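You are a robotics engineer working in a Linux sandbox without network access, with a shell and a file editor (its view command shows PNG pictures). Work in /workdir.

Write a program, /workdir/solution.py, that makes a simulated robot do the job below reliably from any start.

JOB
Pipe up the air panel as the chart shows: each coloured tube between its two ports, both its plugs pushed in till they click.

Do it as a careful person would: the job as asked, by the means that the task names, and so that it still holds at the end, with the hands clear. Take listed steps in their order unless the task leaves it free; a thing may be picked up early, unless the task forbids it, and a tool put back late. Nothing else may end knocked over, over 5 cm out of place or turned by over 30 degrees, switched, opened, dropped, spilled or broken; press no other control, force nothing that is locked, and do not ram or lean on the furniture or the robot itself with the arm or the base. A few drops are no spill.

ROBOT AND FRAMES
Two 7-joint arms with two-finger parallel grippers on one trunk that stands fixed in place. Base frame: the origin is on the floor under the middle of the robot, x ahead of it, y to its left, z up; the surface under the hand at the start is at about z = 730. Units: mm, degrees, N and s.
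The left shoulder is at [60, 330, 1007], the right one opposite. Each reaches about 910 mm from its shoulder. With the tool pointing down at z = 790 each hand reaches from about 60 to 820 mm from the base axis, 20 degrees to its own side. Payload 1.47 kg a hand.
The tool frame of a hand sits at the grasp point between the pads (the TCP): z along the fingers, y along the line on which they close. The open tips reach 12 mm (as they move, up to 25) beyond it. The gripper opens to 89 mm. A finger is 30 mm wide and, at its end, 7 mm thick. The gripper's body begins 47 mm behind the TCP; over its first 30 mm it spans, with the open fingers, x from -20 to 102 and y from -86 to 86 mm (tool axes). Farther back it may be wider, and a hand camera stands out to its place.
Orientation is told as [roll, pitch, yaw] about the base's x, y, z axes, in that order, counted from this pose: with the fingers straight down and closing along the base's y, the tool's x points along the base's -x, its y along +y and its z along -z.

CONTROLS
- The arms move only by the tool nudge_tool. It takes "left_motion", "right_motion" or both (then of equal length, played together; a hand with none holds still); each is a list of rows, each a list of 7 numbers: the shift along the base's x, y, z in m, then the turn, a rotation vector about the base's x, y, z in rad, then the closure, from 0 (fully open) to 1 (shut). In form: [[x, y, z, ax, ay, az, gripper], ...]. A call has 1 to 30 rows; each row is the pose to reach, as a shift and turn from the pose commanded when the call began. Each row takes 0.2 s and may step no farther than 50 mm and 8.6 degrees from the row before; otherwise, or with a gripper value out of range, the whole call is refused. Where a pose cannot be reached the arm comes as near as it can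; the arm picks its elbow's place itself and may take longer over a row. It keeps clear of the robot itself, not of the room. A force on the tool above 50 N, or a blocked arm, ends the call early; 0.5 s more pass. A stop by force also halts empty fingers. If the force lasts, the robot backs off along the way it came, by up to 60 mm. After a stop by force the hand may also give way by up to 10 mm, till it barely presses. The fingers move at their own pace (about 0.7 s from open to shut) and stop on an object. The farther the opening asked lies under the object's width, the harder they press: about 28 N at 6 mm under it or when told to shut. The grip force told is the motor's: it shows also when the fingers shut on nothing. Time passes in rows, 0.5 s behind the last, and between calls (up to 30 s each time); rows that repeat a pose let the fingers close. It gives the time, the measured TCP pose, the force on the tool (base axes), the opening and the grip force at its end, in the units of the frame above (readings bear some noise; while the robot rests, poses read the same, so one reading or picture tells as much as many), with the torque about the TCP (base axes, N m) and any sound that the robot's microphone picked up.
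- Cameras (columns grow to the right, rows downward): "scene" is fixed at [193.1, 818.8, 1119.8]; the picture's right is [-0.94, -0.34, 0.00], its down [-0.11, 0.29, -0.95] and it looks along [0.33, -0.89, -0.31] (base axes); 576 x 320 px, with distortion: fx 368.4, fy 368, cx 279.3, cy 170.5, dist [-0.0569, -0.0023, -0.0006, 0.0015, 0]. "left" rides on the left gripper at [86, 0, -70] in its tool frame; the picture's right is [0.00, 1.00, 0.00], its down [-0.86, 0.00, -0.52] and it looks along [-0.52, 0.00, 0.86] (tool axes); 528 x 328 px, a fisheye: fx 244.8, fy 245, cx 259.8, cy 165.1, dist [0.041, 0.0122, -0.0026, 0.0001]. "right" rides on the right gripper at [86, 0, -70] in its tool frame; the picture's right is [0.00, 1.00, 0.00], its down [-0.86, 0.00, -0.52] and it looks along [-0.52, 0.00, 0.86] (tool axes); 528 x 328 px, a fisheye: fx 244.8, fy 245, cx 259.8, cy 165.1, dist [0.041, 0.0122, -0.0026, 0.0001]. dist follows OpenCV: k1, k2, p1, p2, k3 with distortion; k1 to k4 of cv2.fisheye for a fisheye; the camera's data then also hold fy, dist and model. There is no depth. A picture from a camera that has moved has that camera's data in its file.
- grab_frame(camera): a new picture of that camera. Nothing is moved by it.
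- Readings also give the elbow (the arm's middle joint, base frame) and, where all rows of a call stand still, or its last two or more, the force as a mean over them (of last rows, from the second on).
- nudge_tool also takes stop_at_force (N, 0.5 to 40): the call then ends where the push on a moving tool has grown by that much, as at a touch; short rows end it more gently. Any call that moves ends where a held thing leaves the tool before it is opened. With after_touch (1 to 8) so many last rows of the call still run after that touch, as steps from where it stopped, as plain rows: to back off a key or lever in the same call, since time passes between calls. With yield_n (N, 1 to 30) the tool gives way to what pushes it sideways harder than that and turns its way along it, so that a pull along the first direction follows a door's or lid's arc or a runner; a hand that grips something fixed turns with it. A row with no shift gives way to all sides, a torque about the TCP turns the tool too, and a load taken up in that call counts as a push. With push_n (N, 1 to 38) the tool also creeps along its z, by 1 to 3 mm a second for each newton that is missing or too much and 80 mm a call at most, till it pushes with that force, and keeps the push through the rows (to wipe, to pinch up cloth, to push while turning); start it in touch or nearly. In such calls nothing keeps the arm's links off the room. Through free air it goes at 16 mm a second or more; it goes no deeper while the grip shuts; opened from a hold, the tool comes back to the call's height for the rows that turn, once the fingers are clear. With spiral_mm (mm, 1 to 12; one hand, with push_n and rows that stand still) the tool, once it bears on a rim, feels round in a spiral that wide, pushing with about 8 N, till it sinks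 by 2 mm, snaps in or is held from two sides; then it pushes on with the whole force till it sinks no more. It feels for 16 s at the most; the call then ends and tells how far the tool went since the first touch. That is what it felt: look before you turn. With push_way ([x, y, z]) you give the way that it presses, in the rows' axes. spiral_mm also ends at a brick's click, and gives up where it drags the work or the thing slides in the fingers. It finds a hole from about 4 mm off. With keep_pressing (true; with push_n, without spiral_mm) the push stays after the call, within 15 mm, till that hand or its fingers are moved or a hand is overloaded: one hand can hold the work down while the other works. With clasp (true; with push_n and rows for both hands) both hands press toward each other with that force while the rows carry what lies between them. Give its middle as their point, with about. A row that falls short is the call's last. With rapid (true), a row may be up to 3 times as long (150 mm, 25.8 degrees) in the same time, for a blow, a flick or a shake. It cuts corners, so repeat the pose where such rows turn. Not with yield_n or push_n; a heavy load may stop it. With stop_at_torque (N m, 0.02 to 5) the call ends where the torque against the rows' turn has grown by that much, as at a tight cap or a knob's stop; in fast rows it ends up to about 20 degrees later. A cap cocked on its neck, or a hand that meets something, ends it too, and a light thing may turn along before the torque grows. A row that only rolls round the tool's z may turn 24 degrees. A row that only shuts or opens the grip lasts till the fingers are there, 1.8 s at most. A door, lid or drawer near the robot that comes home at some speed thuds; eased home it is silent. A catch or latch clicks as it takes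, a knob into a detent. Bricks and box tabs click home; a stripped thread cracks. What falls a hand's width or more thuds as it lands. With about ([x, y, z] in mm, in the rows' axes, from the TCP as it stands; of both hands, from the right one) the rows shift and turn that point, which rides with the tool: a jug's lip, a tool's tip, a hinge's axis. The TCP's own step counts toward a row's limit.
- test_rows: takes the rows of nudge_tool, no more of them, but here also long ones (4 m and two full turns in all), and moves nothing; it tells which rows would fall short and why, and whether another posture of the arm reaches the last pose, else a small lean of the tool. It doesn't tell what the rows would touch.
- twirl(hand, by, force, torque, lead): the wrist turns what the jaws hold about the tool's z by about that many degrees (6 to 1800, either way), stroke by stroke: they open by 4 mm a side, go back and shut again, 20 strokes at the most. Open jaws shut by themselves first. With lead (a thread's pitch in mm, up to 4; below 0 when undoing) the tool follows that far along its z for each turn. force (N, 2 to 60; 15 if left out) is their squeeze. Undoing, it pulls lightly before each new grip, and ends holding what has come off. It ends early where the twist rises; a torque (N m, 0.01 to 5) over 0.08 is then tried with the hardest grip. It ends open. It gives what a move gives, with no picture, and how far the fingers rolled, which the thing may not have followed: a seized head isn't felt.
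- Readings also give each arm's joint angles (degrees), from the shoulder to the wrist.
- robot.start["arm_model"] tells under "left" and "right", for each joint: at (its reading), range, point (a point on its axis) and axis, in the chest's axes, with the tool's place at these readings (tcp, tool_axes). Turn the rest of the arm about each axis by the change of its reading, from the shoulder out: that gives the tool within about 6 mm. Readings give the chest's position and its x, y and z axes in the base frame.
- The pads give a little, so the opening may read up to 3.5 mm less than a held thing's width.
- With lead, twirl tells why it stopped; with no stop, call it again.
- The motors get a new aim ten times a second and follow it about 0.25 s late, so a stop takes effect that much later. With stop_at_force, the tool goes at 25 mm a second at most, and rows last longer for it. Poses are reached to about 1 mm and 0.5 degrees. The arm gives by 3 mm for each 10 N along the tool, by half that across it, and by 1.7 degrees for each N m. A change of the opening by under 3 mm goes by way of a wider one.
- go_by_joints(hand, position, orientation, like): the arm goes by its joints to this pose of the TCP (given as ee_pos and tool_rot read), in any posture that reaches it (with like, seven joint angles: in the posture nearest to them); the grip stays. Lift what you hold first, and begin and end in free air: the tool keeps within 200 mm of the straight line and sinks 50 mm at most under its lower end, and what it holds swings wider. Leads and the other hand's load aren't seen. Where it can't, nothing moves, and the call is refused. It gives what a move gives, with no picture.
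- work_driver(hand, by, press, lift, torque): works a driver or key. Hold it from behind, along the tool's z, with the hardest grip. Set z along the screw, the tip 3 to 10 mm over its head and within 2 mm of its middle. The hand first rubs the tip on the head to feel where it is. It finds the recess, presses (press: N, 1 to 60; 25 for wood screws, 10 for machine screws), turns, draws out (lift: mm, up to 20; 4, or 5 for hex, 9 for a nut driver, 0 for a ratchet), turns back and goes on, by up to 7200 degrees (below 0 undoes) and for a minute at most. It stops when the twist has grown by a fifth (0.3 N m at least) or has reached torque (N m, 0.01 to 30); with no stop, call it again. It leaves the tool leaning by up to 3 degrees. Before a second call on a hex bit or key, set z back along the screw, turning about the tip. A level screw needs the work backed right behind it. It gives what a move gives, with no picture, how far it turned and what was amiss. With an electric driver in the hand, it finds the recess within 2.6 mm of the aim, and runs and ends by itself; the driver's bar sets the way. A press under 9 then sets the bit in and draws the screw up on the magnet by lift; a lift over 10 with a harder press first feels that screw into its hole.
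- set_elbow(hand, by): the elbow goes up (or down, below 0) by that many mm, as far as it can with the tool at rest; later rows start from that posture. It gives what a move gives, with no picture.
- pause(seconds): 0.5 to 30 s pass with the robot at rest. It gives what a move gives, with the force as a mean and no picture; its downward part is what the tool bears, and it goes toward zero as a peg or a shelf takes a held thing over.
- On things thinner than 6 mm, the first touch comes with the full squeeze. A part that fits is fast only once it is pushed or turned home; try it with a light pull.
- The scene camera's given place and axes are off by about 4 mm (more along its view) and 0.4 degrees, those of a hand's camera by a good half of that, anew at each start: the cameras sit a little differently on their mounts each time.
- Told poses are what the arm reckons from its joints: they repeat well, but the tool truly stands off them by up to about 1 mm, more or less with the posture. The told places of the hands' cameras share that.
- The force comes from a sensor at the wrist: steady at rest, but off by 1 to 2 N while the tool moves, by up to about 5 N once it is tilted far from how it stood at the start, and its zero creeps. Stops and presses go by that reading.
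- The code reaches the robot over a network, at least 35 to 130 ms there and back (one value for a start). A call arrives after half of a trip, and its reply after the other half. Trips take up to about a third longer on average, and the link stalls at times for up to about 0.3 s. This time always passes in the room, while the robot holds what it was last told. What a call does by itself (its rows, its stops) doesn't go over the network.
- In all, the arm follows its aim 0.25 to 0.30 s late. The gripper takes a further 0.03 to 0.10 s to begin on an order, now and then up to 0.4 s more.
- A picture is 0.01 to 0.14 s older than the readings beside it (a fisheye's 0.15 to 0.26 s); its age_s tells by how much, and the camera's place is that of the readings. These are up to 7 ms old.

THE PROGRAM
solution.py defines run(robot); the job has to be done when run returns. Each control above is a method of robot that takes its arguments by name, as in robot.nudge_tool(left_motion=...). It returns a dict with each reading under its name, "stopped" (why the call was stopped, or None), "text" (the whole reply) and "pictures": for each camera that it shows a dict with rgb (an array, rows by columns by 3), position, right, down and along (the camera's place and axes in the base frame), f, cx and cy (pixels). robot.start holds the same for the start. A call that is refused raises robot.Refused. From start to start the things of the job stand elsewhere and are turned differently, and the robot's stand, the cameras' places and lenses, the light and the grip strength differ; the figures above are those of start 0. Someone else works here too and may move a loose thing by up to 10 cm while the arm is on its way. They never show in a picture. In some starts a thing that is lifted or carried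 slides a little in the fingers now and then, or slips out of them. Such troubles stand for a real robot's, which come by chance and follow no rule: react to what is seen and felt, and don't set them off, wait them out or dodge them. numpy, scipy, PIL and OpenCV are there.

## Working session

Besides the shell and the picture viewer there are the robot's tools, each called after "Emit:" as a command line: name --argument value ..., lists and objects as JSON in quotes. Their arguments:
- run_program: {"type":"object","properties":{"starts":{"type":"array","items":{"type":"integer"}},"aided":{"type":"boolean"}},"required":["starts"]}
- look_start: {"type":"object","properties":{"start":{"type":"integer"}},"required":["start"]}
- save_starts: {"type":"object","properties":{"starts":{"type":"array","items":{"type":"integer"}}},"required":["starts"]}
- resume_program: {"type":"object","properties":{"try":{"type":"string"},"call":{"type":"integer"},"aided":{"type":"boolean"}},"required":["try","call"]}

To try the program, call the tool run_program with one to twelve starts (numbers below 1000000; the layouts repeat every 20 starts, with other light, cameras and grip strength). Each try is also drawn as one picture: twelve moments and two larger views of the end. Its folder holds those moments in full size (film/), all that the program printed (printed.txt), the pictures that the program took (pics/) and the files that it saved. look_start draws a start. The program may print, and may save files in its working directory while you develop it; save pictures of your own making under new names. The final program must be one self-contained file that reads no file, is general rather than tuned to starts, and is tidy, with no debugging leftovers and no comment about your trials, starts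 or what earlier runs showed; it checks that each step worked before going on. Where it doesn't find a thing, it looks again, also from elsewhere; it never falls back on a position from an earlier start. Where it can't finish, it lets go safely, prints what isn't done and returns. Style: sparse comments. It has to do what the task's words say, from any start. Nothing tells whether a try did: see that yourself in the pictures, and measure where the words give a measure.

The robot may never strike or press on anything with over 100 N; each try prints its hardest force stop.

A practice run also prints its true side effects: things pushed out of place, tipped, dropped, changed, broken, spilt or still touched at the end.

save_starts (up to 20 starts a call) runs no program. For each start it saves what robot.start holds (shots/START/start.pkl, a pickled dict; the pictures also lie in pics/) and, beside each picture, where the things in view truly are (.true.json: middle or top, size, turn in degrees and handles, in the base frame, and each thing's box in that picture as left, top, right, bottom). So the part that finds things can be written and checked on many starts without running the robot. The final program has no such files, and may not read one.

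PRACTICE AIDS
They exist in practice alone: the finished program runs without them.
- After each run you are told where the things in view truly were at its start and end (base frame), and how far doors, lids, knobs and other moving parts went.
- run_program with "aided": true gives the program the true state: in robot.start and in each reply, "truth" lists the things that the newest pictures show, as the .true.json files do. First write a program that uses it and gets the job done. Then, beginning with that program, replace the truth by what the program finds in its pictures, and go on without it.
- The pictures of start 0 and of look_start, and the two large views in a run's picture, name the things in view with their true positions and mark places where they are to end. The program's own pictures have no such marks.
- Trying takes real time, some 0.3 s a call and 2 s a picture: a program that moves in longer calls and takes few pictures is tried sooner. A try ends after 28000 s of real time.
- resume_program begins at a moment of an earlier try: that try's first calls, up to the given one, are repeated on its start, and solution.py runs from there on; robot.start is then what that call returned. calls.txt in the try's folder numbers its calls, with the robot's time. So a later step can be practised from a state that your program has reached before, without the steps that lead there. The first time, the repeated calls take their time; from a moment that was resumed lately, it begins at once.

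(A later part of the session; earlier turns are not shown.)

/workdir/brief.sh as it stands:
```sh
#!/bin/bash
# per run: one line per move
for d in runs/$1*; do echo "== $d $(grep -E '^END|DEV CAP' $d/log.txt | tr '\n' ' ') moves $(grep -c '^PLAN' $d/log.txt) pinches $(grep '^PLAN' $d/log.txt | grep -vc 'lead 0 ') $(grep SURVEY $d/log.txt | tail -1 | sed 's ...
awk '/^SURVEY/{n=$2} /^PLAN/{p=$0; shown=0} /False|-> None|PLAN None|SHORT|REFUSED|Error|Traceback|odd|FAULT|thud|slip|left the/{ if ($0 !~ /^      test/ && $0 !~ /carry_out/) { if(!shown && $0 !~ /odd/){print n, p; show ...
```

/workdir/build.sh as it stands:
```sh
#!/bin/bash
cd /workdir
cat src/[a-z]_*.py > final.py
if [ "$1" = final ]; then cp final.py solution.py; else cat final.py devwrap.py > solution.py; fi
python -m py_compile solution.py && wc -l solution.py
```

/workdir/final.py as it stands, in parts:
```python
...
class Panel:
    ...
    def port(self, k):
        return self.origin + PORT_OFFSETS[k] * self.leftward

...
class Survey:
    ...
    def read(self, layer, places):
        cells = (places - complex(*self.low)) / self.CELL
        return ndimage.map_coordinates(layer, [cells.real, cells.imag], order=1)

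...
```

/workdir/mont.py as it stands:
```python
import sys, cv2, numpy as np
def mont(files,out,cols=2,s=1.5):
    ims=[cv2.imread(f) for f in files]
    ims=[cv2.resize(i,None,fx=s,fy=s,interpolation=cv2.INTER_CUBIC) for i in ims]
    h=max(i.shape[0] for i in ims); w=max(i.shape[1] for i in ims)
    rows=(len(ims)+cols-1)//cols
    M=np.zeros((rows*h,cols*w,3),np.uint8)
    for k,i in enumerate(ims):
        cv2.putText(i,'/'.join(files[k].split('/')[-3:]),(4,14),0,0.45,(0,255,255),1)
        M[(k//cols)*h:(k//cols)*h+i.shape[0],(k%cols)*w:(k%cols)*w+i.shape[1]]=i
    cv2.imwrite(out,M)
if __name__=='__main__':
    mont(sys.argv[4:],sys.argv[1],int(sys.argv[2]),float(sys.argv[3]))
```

Emit:
run_program --starts '[132651,138898,470211,905318,26440,611013]'

```text
start 132651: the program ran to its end; ended at 1000 s after 413 calls; force stops 0; side effects: none; picture: runs/031_start132651/film.png
truly, at the start (base frame, mm): blue air tube middle [358.0, -100.0, 734.0]; blue plug middle [468.0, -22.0, 736.0], turned -74.0 degrees; blue plug middle [492.0, -109.0, 736.0], turned -76.0 degrees; red air tube middle [306.0, -169.0, 735.0]; red plug middle [425.0, -105.0, 736.0], turned -81.0 degrees; red plug middle [440.0, -194.0, 736.0], turned -81.0 degrees; yellow air tube middle [398.0, 283.0, 733.0]; yellow plug middle [530.0, 311.0, 736.0], turned -98.0 degrees; yellow plug middle [519.0, 221.0, 736.0], turned -98.0 degrees; green air tube middle [299.0, 187.0, 733.0]; green plug middle [431.0, 214.0, 736.0], turned -98.0 degrees; green plug middle [419.0, 125.0, 736.0], turned -98.0 degrees; black air tube middle [352.0, -93.0, 735.0]; black plug middle [488.0, -68.0, 736.0], turned -99.0 degrees; black plug middle [466.0, -159.0, 736.0], turned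 -97.0 degrees
truly, at the end (base frame, mm): blue air tube middle [470.0, 237.0, 753.0]; blue plug middle [574.0, 380.0, 774.0], turned -90.0 degrees; blue plug middle [574.0, 95.0, 775.0], turned -90.0 degrees; red air tube middle [468.0, 152.0, 755.0]; red plug middle [574.0, 295.0, 775.0], turned -90.0 degrees; red plug middle [574.0, 10.0, 775.0], turned -91.0 degrees; yellow air tube middle [452.0, 127.0, 749.0]; yellow plug middle [574.0, 190.0, 775.0], turned -90.0 degrees; yellow plug middle [574.0, 50.0, 775.0], turned -90.0 degrees; green air tube middle [459.0, -148.0, 763.0]; green plug middle [574.0, -30.0, 775.0], turned -90.0 degrees; green plug middle [574.0, -270.0, 775.0], turned -90.0 degrees; black air tube middle [354.0, -105.0, 734.0]; black plug middle [227.0, -61.0, 600.0], turned 4.0 degrees; black plug middle [573.0, -140.0, 775.0], turned -90.0 degrees
Not done: the black tube is not in port 4.

start 138898: the program ran to its end; ended at 1438 s after 682 calls; force stops 0; side effects: none; picture: runs/031_start138898/film.png
truly, at the start (base frame, mm): blue air tube middle [441.0, -1.0, 733.0]; blue plug middle [537.0, 94.0, 736.0], turned -65.0 degrees; blue plug middle [576.0, 13.0, 736.0], turned -65.0 degrees; red air tube middle [315.0, -154.0, 730.0]; red plug middle [434.0, -91.0, 737.0], turned -81.0 degrees; red plug middle [447.0, -179.0, 736.0], turned -82.0 degrees; yellow air tube middle [433.0, 360.0, 733.0]; yellow plug middle [549.0, 430.0, 736.0], turned -78.0 degrees; yellow plug middle [567.0, 342.0, 736.0], turned -78.0 degrees; green air tube middle [457.0, 230.0, 733.0]; green plug middle [585.0, 273.0, 736.0], turned -91.0 degrees; green plug middle [584.0, 183.0, 736.0], turned -91.0 degrees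; black air tube middle [390.0, -71.0, 735.0]; black plug middle [456.0, 35.0, 736.0], turned -56.0 degrees; black plug middle [506.0, -40.0, 736.0], turned -56.0 degrees
truly, at the end (base frame, mm): blue air tube middle [520.0, 233.0, 751.0]; blue plug middle [624.0, 380.0, 775.0], turned -90.0 degrees; blue plug middle [624.0, 95.0, 775.0], turned -89.0 degrees; red air tube middle [403.0, 27.0, 743.0]; red plug middle [276.0, 67.0, 607.0], turned 13.0 degrees; red plug middle [624.0, 10.0, 775.0], turned -90.0 degrees; yellow air tube middle [503.0, 123.0, 751.0]; yellow plug middle [624.0, 190.0, 774.0], turned -90.0 degrees; yellow plug middle [624.0, 50.0, 775.0], turned -90.0 degrees; green air tube middle [512.0, -152.0, 749.0]; green plug middle [624.0, -30.0, 775.0], turned -90.0 degrees; green plug middle [624.0, -270.0, 775.0], turned -90.0 degrees; black air tube middle [516.0, -122.0, 754.0]; black plug middle [624.0, -140.0, 774.0], turned 91.0 degrees; black plug middle [624.0, -70.0, 774.0], turned -81.0 degrees
Not done: the red tube is not in port kicker A.

start 470211: the program ran to its end; ended at 1276 s after 577 calls; force stops 0; side effects: none; picture: runs/031_start470211/film.png
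truly, at the start (base frame, mm): blue air tube middle [358.0, -100.0, 734.0]; blue plug middle [468.0, -22.0, 736.0], turned -74.0 degrees; blue plug middle [492.0, -109.0, 736.0], turned -76.0 degrees; red air tube middle [306.0, -169.0, 735.0]; red plug middle [425.0, -105.0, 736.0], turned -81.0 degrees; red plug middle [440.0, -194.0, 736.0], turned -81.0 degrees; yellow air tube middle [398.0, 283.0, 733.0]; yellow plug middle [530.0, 311.0, 736.0], turned -98.0 degrees; yellow plug middle [519.0, 221.0, 736.0], turned -97.0 degrees; green air tube middle [299.0, 187.0, 733.0]; green plug middle [431.0, 214.0, 736.0], turned -98.0 degrees; green plug middle [419.0, 125.0, 736.0], turned -98.0 degrees; black air tube middle [352.0, -93.0, 735.0]; black plug middle [488.0, -68.0, 736.0], turned -99.0 degrees; black plug middle [467.0, -159.0, 736.0], turned -97.0 degrees
truly, at the end (base frame, mm): blue air tube middle [469.0, 233.0, 759.0]; blue plug middle [574.0, 380.0, 775.0], turned -90.0 degrees; blue plug middle [574.0, 95.0, 775.0], turned -90.0 degrees; red air tube middle [468.0, 152.0, 755.0]; red plug middle [574.0, 295.0, 775.0], turned -90.0 degrees; red plug middle [574.0, 10.0, 775.0], turned -90.0 degrees; yellow air tube middle [453.0, 110.0, 749.0]; yellow plug middle [574.0, 190.0, 775.0], turned -90.0 degrees; yellow plug middle [574.0, 50.0, 775.0], turned -90.0 degrees; green air tube middle [462.0, -150.0, 757.0]; green plug middle [574.0, -30.0, 775.0], turned -90.0 degrees; green plug middle [574.0, -270.0, 775.0], turned -90.0 degrees; black air tube middle [354.0, -110.0, 734.0]; black plug middle [223.0, -67.0, 603.0], turned 14.0 degrees; black plug middle [574.0, -140.0, 774.0], turned -90.0 degrees
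Not done: the black tube is not in port 4.

start 905318: the program ran to its end; ended at 1439 s after 649 calls; force stops 0; side effects: none; picture: runs/031_start905318/film.png
truly, at the start (base frame, mm): blue air tube middle [441.0, -1.0, 733.0]; blue plug middle [537.0, 94.0, 736.0], turned -65.0 degrees; blue plug middle [576.0, 13.0, 736.0], turned -65.0 degrees; red air tube middle [315.0, -154.0, 730.0]; red plug middle [434.0, -91.0, 737.0], turned -81.0 degrees; red plug middle [447.0, -179.0, 736.0], turned -82.0 degrees; yellow air tube middle [433.0, 360.0, 733.0]; yellow plug middle [549.0, 430.0, 736.0], turned -78.0 degrees; yellow plug middle [567.0, 342.0, 736.0], turned -78.0 degrees; green air tube middle [457.0, 230.0, 733.0]; green plug middle [585.0, 273.0, 736.0], turned -91.0 degrees; green plug middle [584.0, 183.0, 736.0], turned -91.0 degrees; black air tube middle [390.0, -71.0, 735.0]; black plug middle [456.0, 35.0, 736.0], turned -56.0 degrees; black plug middle [506.0, -40.0, 736.0], turned -56.0 degrees
truly, at the end (base frame, mm): blue air tube middle [520.0, 237.0, 751.0]; blue plug middle [624.0, 380.0, 775.0], turned -90.0 degrees; blue plug middle [624.0, 95.0, 775.0], turned -90.0 degrees; red air tube middle [400.0, 40.0, 735.0]; red plug middle [266.0, 74.0, 595.0], turned 34.0 degrees; red plug middle [624.0, 10.0, 775.0], turned -90.0 degrees; yellow air tube middle [501.0, 123.0, 751.0]; yellow plug middle [624.0, 190.0, 774.0], turned -90.0 degrees; yellow plug middle [624.0, 50.0, 775.0], turned -90.0 degrees; green air tube middle [511.0, -151.0, 752.0]; green plug middle [624.0, -30.0, 775.0], turned -90.0 degrees; green plug middle [624.0, -270.0, 775.0], turned -90.0 degrees; black air tube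 middle [506.0, -107.0, 765.0]; black plug middle [624.0, -70.0, 774.0], turned -84.0 degrees; black plug middle [624.0, -140.0, 774.0], turned -90.0 degrees
Not done: the red tube is not in port kicker A.

start 26440: the program ran to its end; ended at 1221 s after 540 calls; force stops 0; side effects: none; picture: runs/031_start26440/film.png
truly, at the start (base frame, mm): blue air tube middle [421.0, 26.0, 735.0]; blue plug middle [547.0, 61.0, 736.0], turned -92.0 degrees; blue plug middle [551.0, -22.0, 737.0], turned -92.0 degrees; red air tube middle [456.0, -377.0, 733.0]; red plug middle [556.0, -286.0, 736.0], turned -67.0 degrees; red plug middle [591.0, -369.0, 736.0], turned -67.0 degrees; yellow air tube middle [310.0, 295.0, 730.0]; yellow plug middle [430.0, 355.0, 736.0], turned -82.0 degrees; yellow plug middle [442.0, 267.0, 736.0], turned -82.0 degrees; green air tube middle [458.0, 32.0, 734.0]; green plug middle [561.0, 123.0, 736.0], turned -67.0 degrees; green plug middle [591.0, 37.0, 736.0], turned -68.0 degrees; black air tube middle [421.0, -186.0, 733.0]; black plug middle [501.0, -77.0, 736.0], turned -56.0 degrees; black plug middle [551.0, -152.0, 736.0], turned -56.0 degrees
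truly, at the end (base frame, mm): blue air tube middle [519.0, 186.0, 751.0]; blue plug middle [624.0, 330.0, 775.0], turned -89.0 degrees; blue plug middle [624.0, 45.0, 774.0], turned -90.0 degrees; red air tube middle [401.0, -8.0, 734.0]; red plug middle [268.0, 31.0, 597.0], turned 39.0 degrees; red plug middle [624.0, -40.0, 774.0], turned -90.0 degrees; yellow air tube middle [501.0, 66.0, 751.0]; yellow plug middle [624.0, 140.0, 775.0], turned -90.0 degrees; yellow plug middle [624.0, 0.0, 775.0], turned -90.0 degrees; green air tube middle [402.0, -293.0, 737.0]; green plug middle [624.0, -320.0, 775.0], turned 91.0 degrees; green plug middle [274.0, -256.0, 599.0], turned -148.0 degrees; black air tube middle [500.0, -162.0, 751.0]; black plug middle [624.0, -120.0, 775.0], turned -91.0 degrees; black plug middle [624.0, -190.0, 774.0], turned -90.0 degrees
Not done: the red tube is not in port kicker A.
Not done: the green tube is not in port 3.

start 611013: the program ran to its end; ended at 1065 s after 448 calls; force stops 0; side effects: none; picture: runs/031_start611013/film.png
truly, at the start (base frame, mm): blue air tube middle [332.0, -37.0, 733.0]; blue plug middle [431.0, 56.0, 736.0], turned -66.0 degrees; blue plug middle [467.0, -26.0, 736.0], turned -66.0 degrees; red air tube middle [264.0, -220.0, 733.0]; red plug middle [369.0, -136.0, 736.0], turned -71.0 degrees; red plug middle [399.0, -221.0, 736.0], turned -71.0 degrees; yellow air tube middle [290.0, 309.0, 734.0]; yellow plug middle [398.0, 391.0, 736.0], turned -72.0 degrees; yellow plug middle [426.0, 305.0, 737.0], turned -73.0 degrees; green air tube middle [366.0, 242.0, 733.0]; green plug middle [495.0, 283.0, 736.0], turned -92.0 degrees; green plug middle [492.0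, 193.0, 736.0], turned -92.0 degrees; black air tube middle [253.0, -41.0, 733.0]; black plug middle [358.0, 41.0, 736.0], turned -76.0 degrees; black plug middle [388.0, -43.0, 736.0], turned -68.0 degrees; tube chart middle [773.0, 68.0, 863.0], turned -78.0 degrees
truly, at the end (base frame, mm): blue air tube middle [420.0, 235.0, 751.0]; blue plug middle [524.0, 380.0, 775.0], turned -90.0 degrees; blue plug middle [524.0, 95.0, 775.0], turned -90.0 degrees; red air tube middle [422.0, 146.0, 757.0]; red plug middle [524.0, 295.0, 775.0], turned -90.0 degrees; red plug middle [524.0, 10.0, 775.0], turned -90.0 degrees; yellow air tube middle [402.0, 112.0, 750.0]; yellow plug middle [524.0, 190.0, 775.0], turned -90.0 degrees; yellow plug middle [524.0, 50.0, 775.0], turned -90.0 degrees; green air tube middle [428.0, -131.0, 775.0]; green plug middle [524.0, -30.0, 775.0], turned -90.0 degrees; green plug middle [524.0, -270.0, 775.0], turned 90.0 degrees; black air tube middle [404.0, -97.0, 768.0]; black plug middle [524.0, -70.0, 775.0], turned 90.0 degrees; black plug middle [524.0, -140.0, 775.0], turned -90.0 degrees
```

```bash
cd /workdir; ./build.sh final; ./brief.sh 031 | grep -v odd; grep -c "try_seat" runs/031*/log.txt
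```

```text
1354 solution.py
== runs/031_start132651 END real 2230 s  moves 14 pinches 5  [0, 1, 2, 3, 4, 5, 6, 8, 9]
12 PLAN None
   12 PLAN None
13 PLAN None
   13 PLAN None
14 PLAN None
   14 PLAN None
== runs/031_start138898 END real 3207 s  moves 18 pinches 9  [0, 2, 3, 4, 5, 6, 7, 8, 9]
12 PLAN None
   12 PLAN None
13 PLAN None
   13 PLAN None
14 PLAN None
   14 PLAN None
15 PLAN None
   15 PLAN None
16 PLAN None
   16 PLAN None
17 PLAN None
   17 PLAN None
18 PLAN None
   18 PLAN None
== runs/031_start26440 END real 2561 s  moves 14 pinches 6  [0, 2, 3, 4, 5, 7, 8, 9]
10 PLAN right green y-24 lead 147 port None at [ 335. -256.] to [ 373. -241.] land [ 544. -241.] h-0
   10   carry -> False 
11 PLAN None
   11 PLAN None
12 PLAN None
   12 PLAN None
13 PLAN None
   13 PLAN None
14 PLAN None
   14 PLAN None
== runs/031_start470211 END real 2724 s  moves 21 pinches 12  [0, 1, 2, 3, 4, 5, 6, 8, 9]
6 PLAN right blue y-83 lead 39 port None at [ 501. -161.] to [431. -55.] land [494. -55.] h-0
   6   pinch -> False 
7 PLAN right blue y-88 lead 111 port None at [ 496. -232.] to [359. -55.] land [494. -55.] h-0
   7   pinch -> False 
11 PLAN None
   11 PLAN None
15 PLAN None
   15 PLAN None
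16 PLAN None
   16 PLAN None
17 PLAN None
   17 PLAN None
18 PLAN right black y-5 lead 255 port None at [ 383. -130.] to [ 445. -135.] land [494. 140.] h80
   18   pinch -> False 
19 PLAN None
   19 PLAN None
20 PLAN None
   20 PLAN None
21 PLAN None
   21 PLAN None
== runs/031_start611013 END real 2165 s  moves 17 pinches 7  [0, 1, 2, 3, 4, 5, 6, 7, 8, 9]
8 PLAN left red y-36 lead 75 port None at [474.  -1.] to [329.  68.] land [405.   5.] h-40
   8   pinch -> False 
9 PLAN right red y-53 lead 219 port None at [313. 251.] to [403. 229.] land [445. -10.] h-80
   9   pinch -> False 
10 PLAN right red y-53 lead 219 port None at [313. 252.] to [403. 229.] land [445. -10.] h-80
   10   pinch -> False 
11 PLAN right red y-36 lead 27 port None at [433.  27.] to [354.   5.] land [405.   5.] h0
   11   pinch -> False 
16 PLAN right green y-109 lead 0 port 9 at [ 322. -341.] to [ 481. -270.]
   16     #421 t=1016 r [249.3, -363.7, 886.4] [-0.1, 12.0, -109.6] F [-0.1, -0.3, 0.4] w 88.8 j [-156, 131, -53]   SHORT
17 PLAN None
   17 PLAN None
== runs/031_start905318 END real 3027 s  moves 17 pinches 8  [0, 2, 3, 4, 5, 6, 7, 8, 9]
11 PLAN None
   11 PLAN None
12 PLAN None
   12 PLAN None
13 PLAN None
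   13 PLAN None
14 PLAN None
   14 PLAN None
15 PLAN None
   15 PLAN None
16 PLAN None
   16 PLAN None
17 PLAN None
   17 PLAN None
runs/031_start132651/log.txt:0
runs/031_start138898/log.txt:6
runs/031_start26440/log.txt:8
runs/031_start470211/log.txt:1
runs/031_start611013/log.txt:0
runs/031_start905318/log.txt:6
```

```bash
cd /workdir; cp sol_022.py solution.py; grep "^PLAN" runs/031_start132651/log.txt | cut -c1-120; python tops.py 031_start132651:1-12; cat tops.py
```

```text
PLAN left yellow y-7 lead 0 port 2 at [523. 311.] to [530. 189.] land [474.  49.] h-0
PLAN left yellow y-43 lead 0 port 4 at [414.  -9.] to [530.  49.]
PLAN left red y9 lead 0 port 5 at [ 432. -196.] to [530.   9.] land [474. 289.] h-0
PLAN left red y62 lead 0 port 1 at [430. 312.] to [530. 294.]
PLAN left black y-7 lead 0 port 8 at [ 458. -158.] to [ 530. -141.] land [394.  19.] h-0
PLAN left green y-4 lead 51 port None at [348. 225.] to [339.  34.] land [414.  34.] h-0
PLAN left blue y-6 lead 51 port None at [415. -90.] to [419. 349.] land [494. 349.] h-0
PLAN right green y-13 lead 0 port 6 at [415.  45.] to [530. -31.] land [ 474. -266.] h-0
PLAN right green y-87 lead 0 port 9 at [ 353. -325.] to [ 530. -271.]
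PLAN left blue y-3 lead 0 port 0 at [493. 344.] to [530. 379.] land [494. 139.] h-40
PLAN left blue y-35 lead 0 port 3 at [503. 131.] to [530.  94.]
PLAN None
PLAN None
PLAN None
import sys,glob,cv2,numpy as np
# usage: tops.py run:from-to ...
ims=[]
for a in sys.argv[1:]:
    d,*r=a.split(':'); fs=sorted(glob.glob('runs/'+d+'/top*.png'))
    if r:
        keep=set()
        for part in r[0].split(','):
            lo,*hi=part.split('-'); keep|=set(range(int(lo),int((hi or [lo])[0])+1))
        fs=[f for f in fs if int(f[-6:-4]) in keep]
    for f in fs:
        im=cv2.imread(f); lab=im[-22:,:420].copy(); im=im[:,100:850].copy(); im[-22:,:420]=lab
        cv2.putText(im,d[9:],(700,300),0,.55,(0,0,0),1)
        ims.append(cv2.copyMakeBorder(cv2.resize(im,None,fx=.66,fy=.66,interpolation=cv2.INTER_AREA),1,1,1,1,0))
while len(ims)%3: ims.append(ims[0]*0+255)
cv2.imwrite('v/a.png',np.vstack([np.hstack(ims[i:i+3]) for i in range(0,len(ims),3)]))
```

View /workdir/v/a.png

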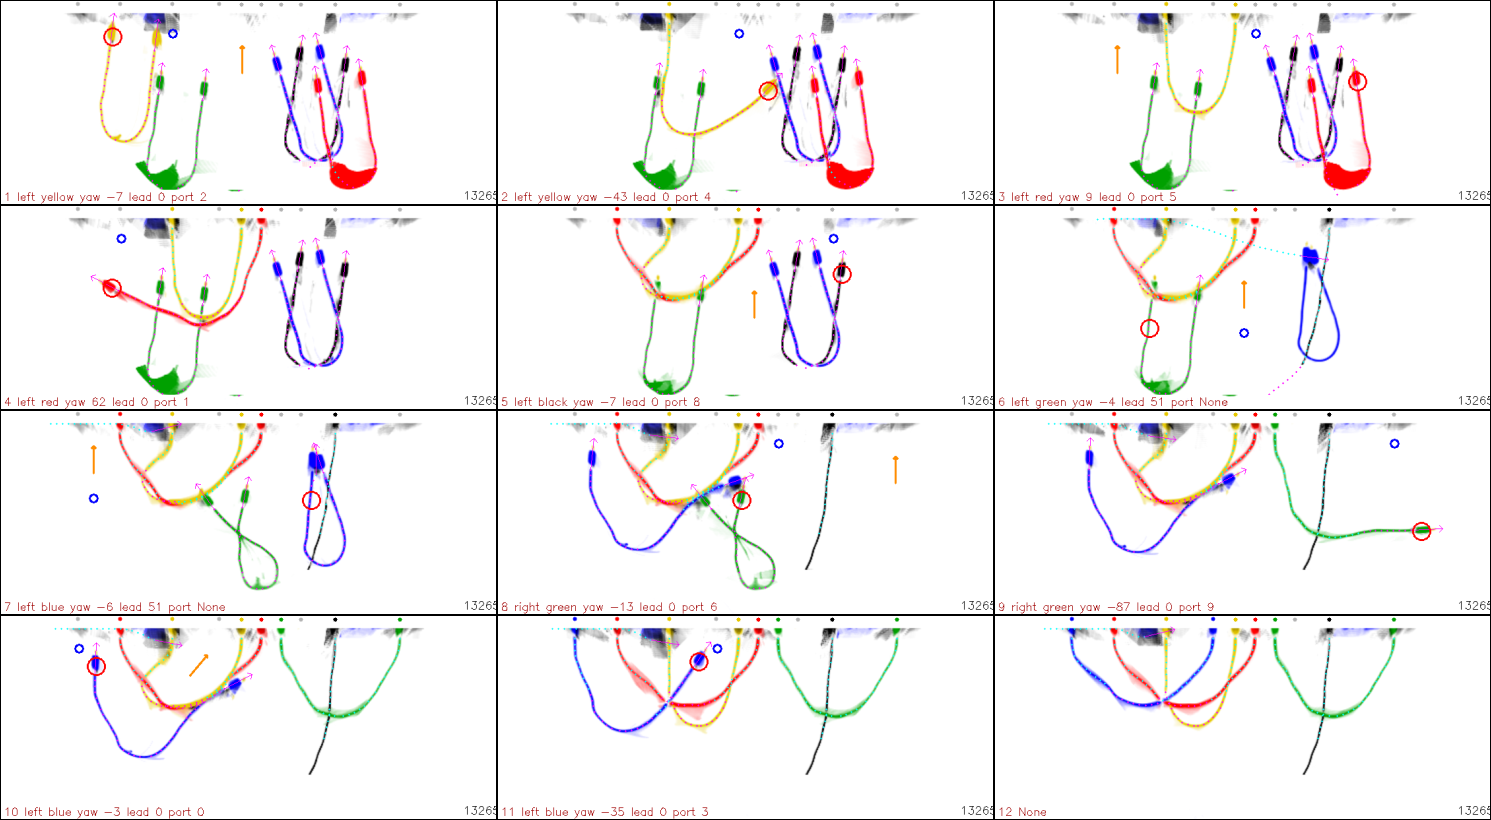

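```bash
cd /workdir; cat > land.py <<'EOF'
import re,glob,sys,numpy as np
for pat in sys.argv[1:]:
    out=[]
    for d in sorted(glob.glob('runs/'+pat+'*')):
        txt=open(d+'/log.txt').read()
        P=re.findall(r'PLAN (\w+) (\w+) y(\S+) lead (\d+) port (\S+) at \[(.*?)\] to \[(.*?)\](?: land \[(.*?)\] h(\S+))?',txt)
        v=lambda s:np.array([float(x) for x in s.split()])
        face=max(v(p[6])[0] for p in P if p[4]!='None')+54
        for i,p in enumerate(P):
            if p[7] and p[3]=='0' and p[4]!='None':
                nx=next((q for q in P[i+1:] if q[1]==p[1]),None)
                L=v(p[7]); port=v(p[6])
                if nx is None: out.append((d[5:],p[1],face-L[0],abs(L[1]-port[1]),p[8],'LOST')); continue
                A=v(nx[5]); out.append((d[5:],p[1],face-L[0],abs(L[1]-port[1]),p[8],'gap %.0f dx %.0f dout %.0f yaw %s lead %s'%(face-A[0],A[0]-L[0],(A[1]-L[1])*np.sign(L[1]-port[1]),nx[2],nx[3])))
    print(pat,len(out))
    for o in sorted(out,key=lambda o:-(999 if o[5]=='LOST' else float(o[5].split()[1])))[:14]: print('  ',*o)
    g=[float(o[5].split()[3]) for o in out if o[5]!='LOST' and o[5].endswith('lead 0')]
    print('  dx mean %.0f sd %.0f min %.0f'%(np.mean(g),np.std(g),min(g)))
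EOF
python land.py 01[45] 031
```

```text
01[45] 76
   014_start26 green 251.0 215.0 40 gap 249 dx 2 dout -7 yaw 76 lead 0
   015_start49 red 250.0 235.0 40 gap 248 dx 2 dout -31 yaw 76 lead 0
   015_start49 yellow 231.0 110.0 -0 gap 238 dx -7 dout -7 yaw -55 lead 0
   014_start23 blue 230.0 165.0 -0 gap 237 dx -7 dout 20 yaw -78 lead 0
   015_start34 red 230.0 250.0 40 gap 232 dx -2 dout -35 yaw 65 lead 0
   015_start38 green 232.0 201.0 -0 gap 231 dx 1 dout -14 yaw 71 lead 0
   014_start24 blue 230.0 150.0 -0 gap 229 dx 1 dout 26 yaw -79 lead 0
   014_start29 yellow 233.0 109.0 -0 gap 228 dx 5 dout -3 yaw -48 lead 0
   015_start44 yellow 231.0 150.0 -0 gap 227 dx 4 dout 24 yaw 70 lead 0
   014_start26 red 231.0 250.0 40 gap 226 dx 5 dout -19 yaw 75 lead 0
   015_start35 red 231.0 190.0 40 gap 226 dx 5 dout -24 yaw 66 lead 0
   015_start49 black 231.0 90.0 -0 gap 225 dx 6 dout 3 yaw -53 lead 0
   014_start29 black 235.0 89.0 -0 gap 223 dx 12 dout 1 yaw -48 lead 0
   015_start38 yellow 231.0 136.0 -0 gap 223 dx 8 dout 18 yaw 61 lead 0
  dx mean -0 sd 16 min -60
031 30
   031_start132651 black 190.0 160.0 -0 LOST
   031_start138898 red 190.0 115.0 -0 LOST
   031_start26440 red 231.0 250.0 40 LOST
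   031_start905318 red 171.0 115.0 -0 LOST
   031_start26440 green 231.0 245.0 -0 gap 300 dx -69 dout -180 yaw -24 lead 147
   031_start138898 yellow 170.0 110.0 -0 gap 275 dx -105 dout 4 yaw -77 lead 63
   031_start138898 black 210.0 85.0 -0 gap 252 dx -42 dout -8 yaw -41 lead 0
   031_start611013 black 110.0 85.0 0 gap 244 dx -134 dout -76 yaw -91 lead 0
   031_start132651 green 110.0 235.0 -0 gap 231 dx -121 dout 59 yaw -87 lead 0
   031_start26440 yellow 231.0 135.0 -0 gap 221 dx 10 dout 16 yaw 61 lead 0
   031_start470211 yellow 110.0 140.0 -0 gap 214 dx -104 dout 55 yaw -64 lead 0
   031_start611013 green 110.0 235.0 0 gap 213 dx -103 dout 76 yaw -109 lead 0
   031_start138898 green 210.0 235.0 -40 gap 211 dx -1 dout -25 yaw -53 lead 0
   031_start470211 black 230.0 145.0 -0 gap 201 dx 29 dout -135 yaw -5 lead 255
  dx mean -31 sd 50 min -134
```

```bash
cd /workdir; for r in 031_start132651 031_start138898 031_start26440; do ls runs/$r/pics/*.png | tail -4; done > /tmp/l.txt; python mont.py v/a.png 4 0.85 $(cat /tmp/l.txt)
```

```text
(no output)
```

View /workdir/v/a.png

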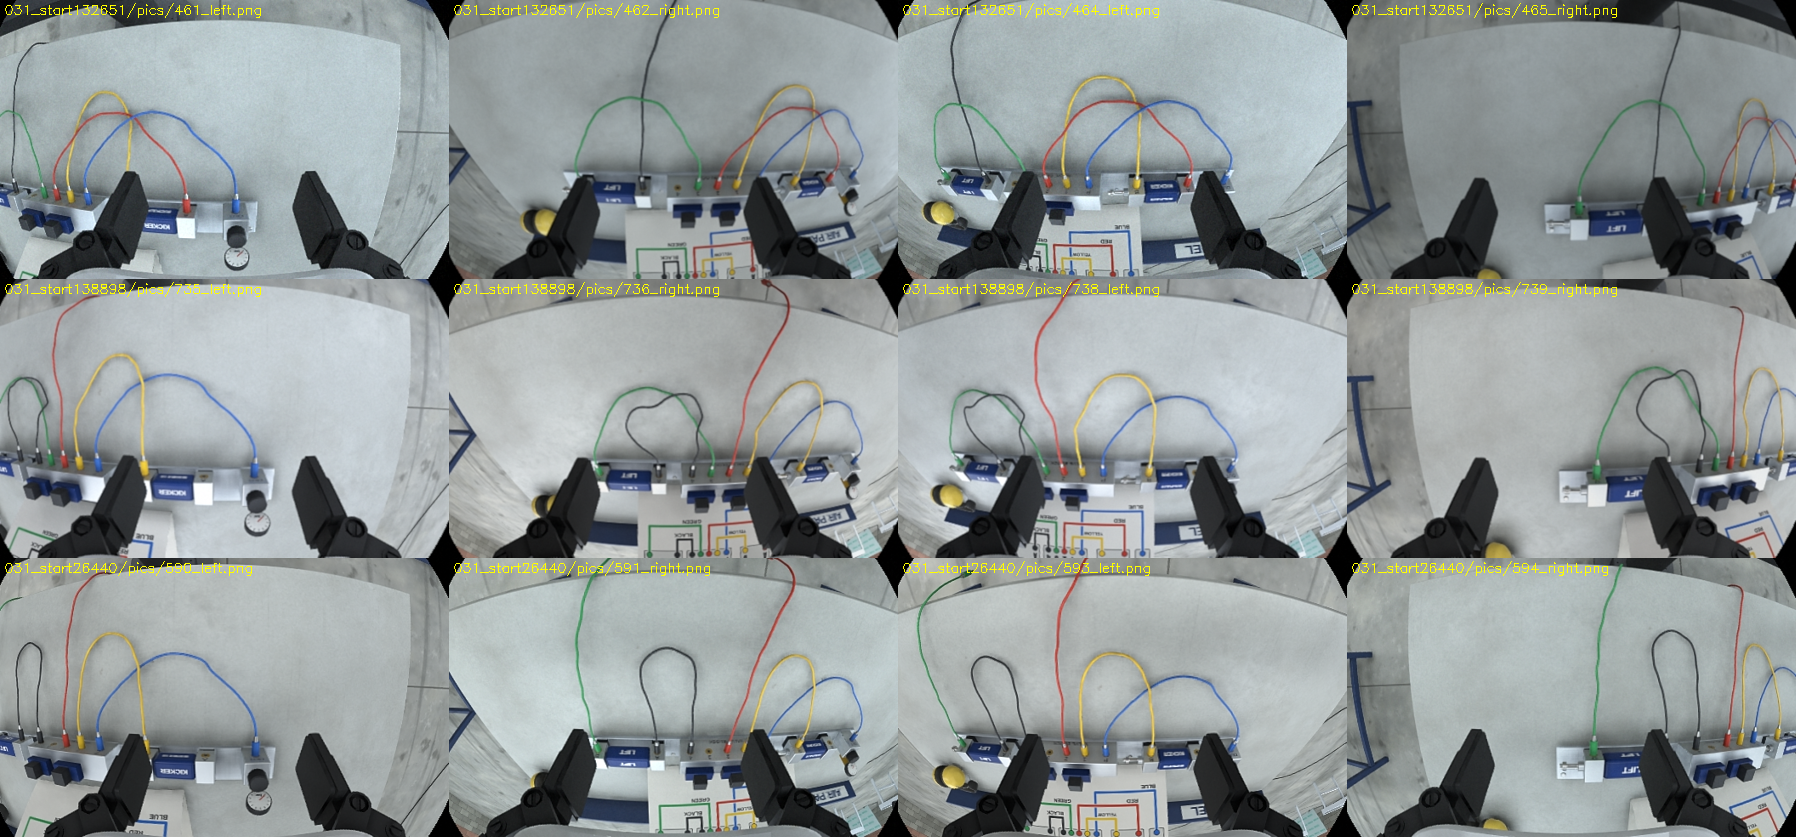

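```bash
cd /workdir && ls && diff -r src_v7 src; wc -l src/*.py; cat build.sh
```

```text
__pycache__
brief.sh
build.sh
cr.pkl
cross.py
dev.py
devlib.py
devwrap.py
ed.py
exp1.py
exp2.py
exp3.py
f_job_old.py
final.py
ins.py
kin.py
land.py
lay.pkl
lay.py
lib.py
mont.py
mot.py
mounts.pkl
pics
runs
seq.py
shots
sol_022.py
solution.py
src
src_v1
src_v2
src_v3
src_v4
src_v5
src_v6
src_v7
src_v8
start0
state.py
state2.py
t1.py
t10.py
t11.py
t12.py
t13.py
t14.py
t15.py
t16.py
t17.py
t18.py
t19.py
t2.py
t20.py
t21.py
t22.py
t3.py
t4.py
t5.py
t6.py
t7.py
t8.py
t9.py
top.py
tops.py
v
diff -r src_v7/f_plan.py src/f_plan.py
78a79,82
>     def slackened(self, pose):
>         """A little nearer the panel, which eases any plugged-in tube that has caught on the hand."""
>         return pose.shifted(np.clip(self.panel.gap(pose.pos) - 75, 0, 45) * self.panel.inward)
> 
90c94
<         """A move's path in three parts: drawing the tube out, laying it down, and closing in on the end."""
---
>         """The poses through which a move takes what it holds."""
94c98
<             return self.carry_path(start, move.end), [], []
---
>             return self.carry_path(start, move.end)
105,106c109
<         *laying, end = self.carry_path(drawn, move.end)
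<         return [*lift, touch.shifted(35 * UP)], [touch, *laying], [end]
---
>         return [*lift, touch.shifted(35 * UP), touch, *self.carry_path(drawn, move.end)]
114,115c117,118
<         glide = [top.shifted(-30 * UP), move.end.shifted(8 * UP)]
<         return [self.set_back(start.shifted(height * UP), 70), top], glide, [move.end]
---
>         glide = [top.shifted(-30 * UP), move.end.shifted(8 * UP), move.end]
>         return [self.set_back(start.shifted(height * UP), 70), top, *glide]
118c121
<         path = [move.grasp.shifted(70 * UP), move.grasp, *itertools.chain(*self.route(move, move.grasp))]
---
>         path = [move.grasp.shifted(70 * UP), move.grasp, *self.route(move, move.grasp)]
144a148,152
>     def is_enclosed(self, place):
>         """Whether a place lies within the loop of a finished tube, which could catch round the fingers."""
>         loops = [t.run[:, :2] for colour, t in self.tubes.items() if self.seated.issuperset(self.wiring[colour])]
>         return any(cv2.pointPolygonTest(loop.astype(np.float32), place[:2].tolist(), False) > 0 for loop in loops)
> 
241c249
<                     pinches.append((cost + abs(lead - 50), grasp, lead))
---
>                     pinches.append((cost + abs(lead - 50) + 400 * self.is_enclosed(grasp.pos), grasp, lead))
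250c258
<                     top = self.pinch_route(move, grasp)[0][-1].pos - FINGER_LENGTH * UP
---
>                     top = self.pinch_route(move, grasp)[1].pos - FINGER_LENGTH * UP
diff -r src_v7/g_job.py src/g_job.py
16c16
<         self.tried = []
---
>         self.tried, self.tugged = [], set()
151,152c151
<         drawing, laying, closing = self.plan.route(move, rig.pose(hand))
<         for pose in drawing:
---
>         for pose in self.plan.route(move, rig.pose(hand)):
156,160c155
<         if laying:
<             rig.move(hand, *laying, stride=20)
<             if rig.width(hand) > least:
<                 rig.move(hand, *closing, stop_at_force=GUARD)
<         return rig.is_at(hand, move.end) and rig.width(hand) > least
---
>         return True
167c162,163
<             self.rig.move(hand, back, self.plan.on_table(back.pos, here.yaw, 30), stop_at_force=GUARD + 2)
---
>             down = self.plan.on_table(self.plan.slackened(back).pos, here.yaw, 30)
>             self.rig.move(hand, back, down, stop_at_force=GUARD + 2)
170,171c166,167
<         """Lets go and rises clear of the tubes and the panel."""
<         rig = self.rig
---
>         """Lets go and rises clear; a tube that clings to the fingers is given slack till it drops off."""
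>         rig, plan = self.rig, self.plan
173,176c169,175
<         here = rig.pose(hand)
<         risen = here.shifted(max(self.panel.table + 150 - here.pos[2], 0) * UP)
<         rig.move(hand, risen, stride=20)
<         rig.move(hand, self.plan.on_table(self.plan.set_back(risen, 120).pos, 0, 210), width=89)
---
>         for _ in range(4):
>             here = rig.pose(hand)
>             if rig.move(hand, here.shifted(max(self.panel.table + 150 - here.pos[2], 0) * UP), stop_at_force=GUARD):
>                 break
>             self.tugged |= plan.seated
>             rig.move(hand, plan.slackened(rig.pose(hand)), stop_at_force=GUARD)
>         rig.move(hand, plan.on_table(plan.set_back(rig.pose(hand), 120).pos, 0, 210), width=89)
228a228
>             self.tugged |= self.plan.seated
251c251
<         """Tries each plug that stands out of its port or is not seen there; gives whether there was any."""
---
>         """Tries each plug that a snag may have tugged or that does not look home; gives whether there was any."""
258c258,259
<                 if self.tried.count(k) < 2 and not (there and self.panel.gap(seen.centre) < SHOULDER_AT + 1.5):
---
>                 home = there and self.panel.gap(seen.centre) < SHOULDER_AT + 1.5
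>                 if k in self.tugged or not home and self.tried.count(k) < 2:
259a261
>                     self.tugged.discard(k)
   51 src/a_head.py
  119 src/b_view.py
  121 src/c_panel.py
  302 src/d_plugs.py
  162 src/e_rig.py
  300 src/f_plan.py
  295 src/g_job.py
    4 src/z_run.py
 1354 total
#!/bin/bash
cd /workdir
cat src/[a-z]_*.py > final.py
if [ "$1" = final ]; then cp final.py solution.py; else cat final.py devwrap.py > solution.py; fi
python -m py_compile solution.py && wc -l solution.py
```

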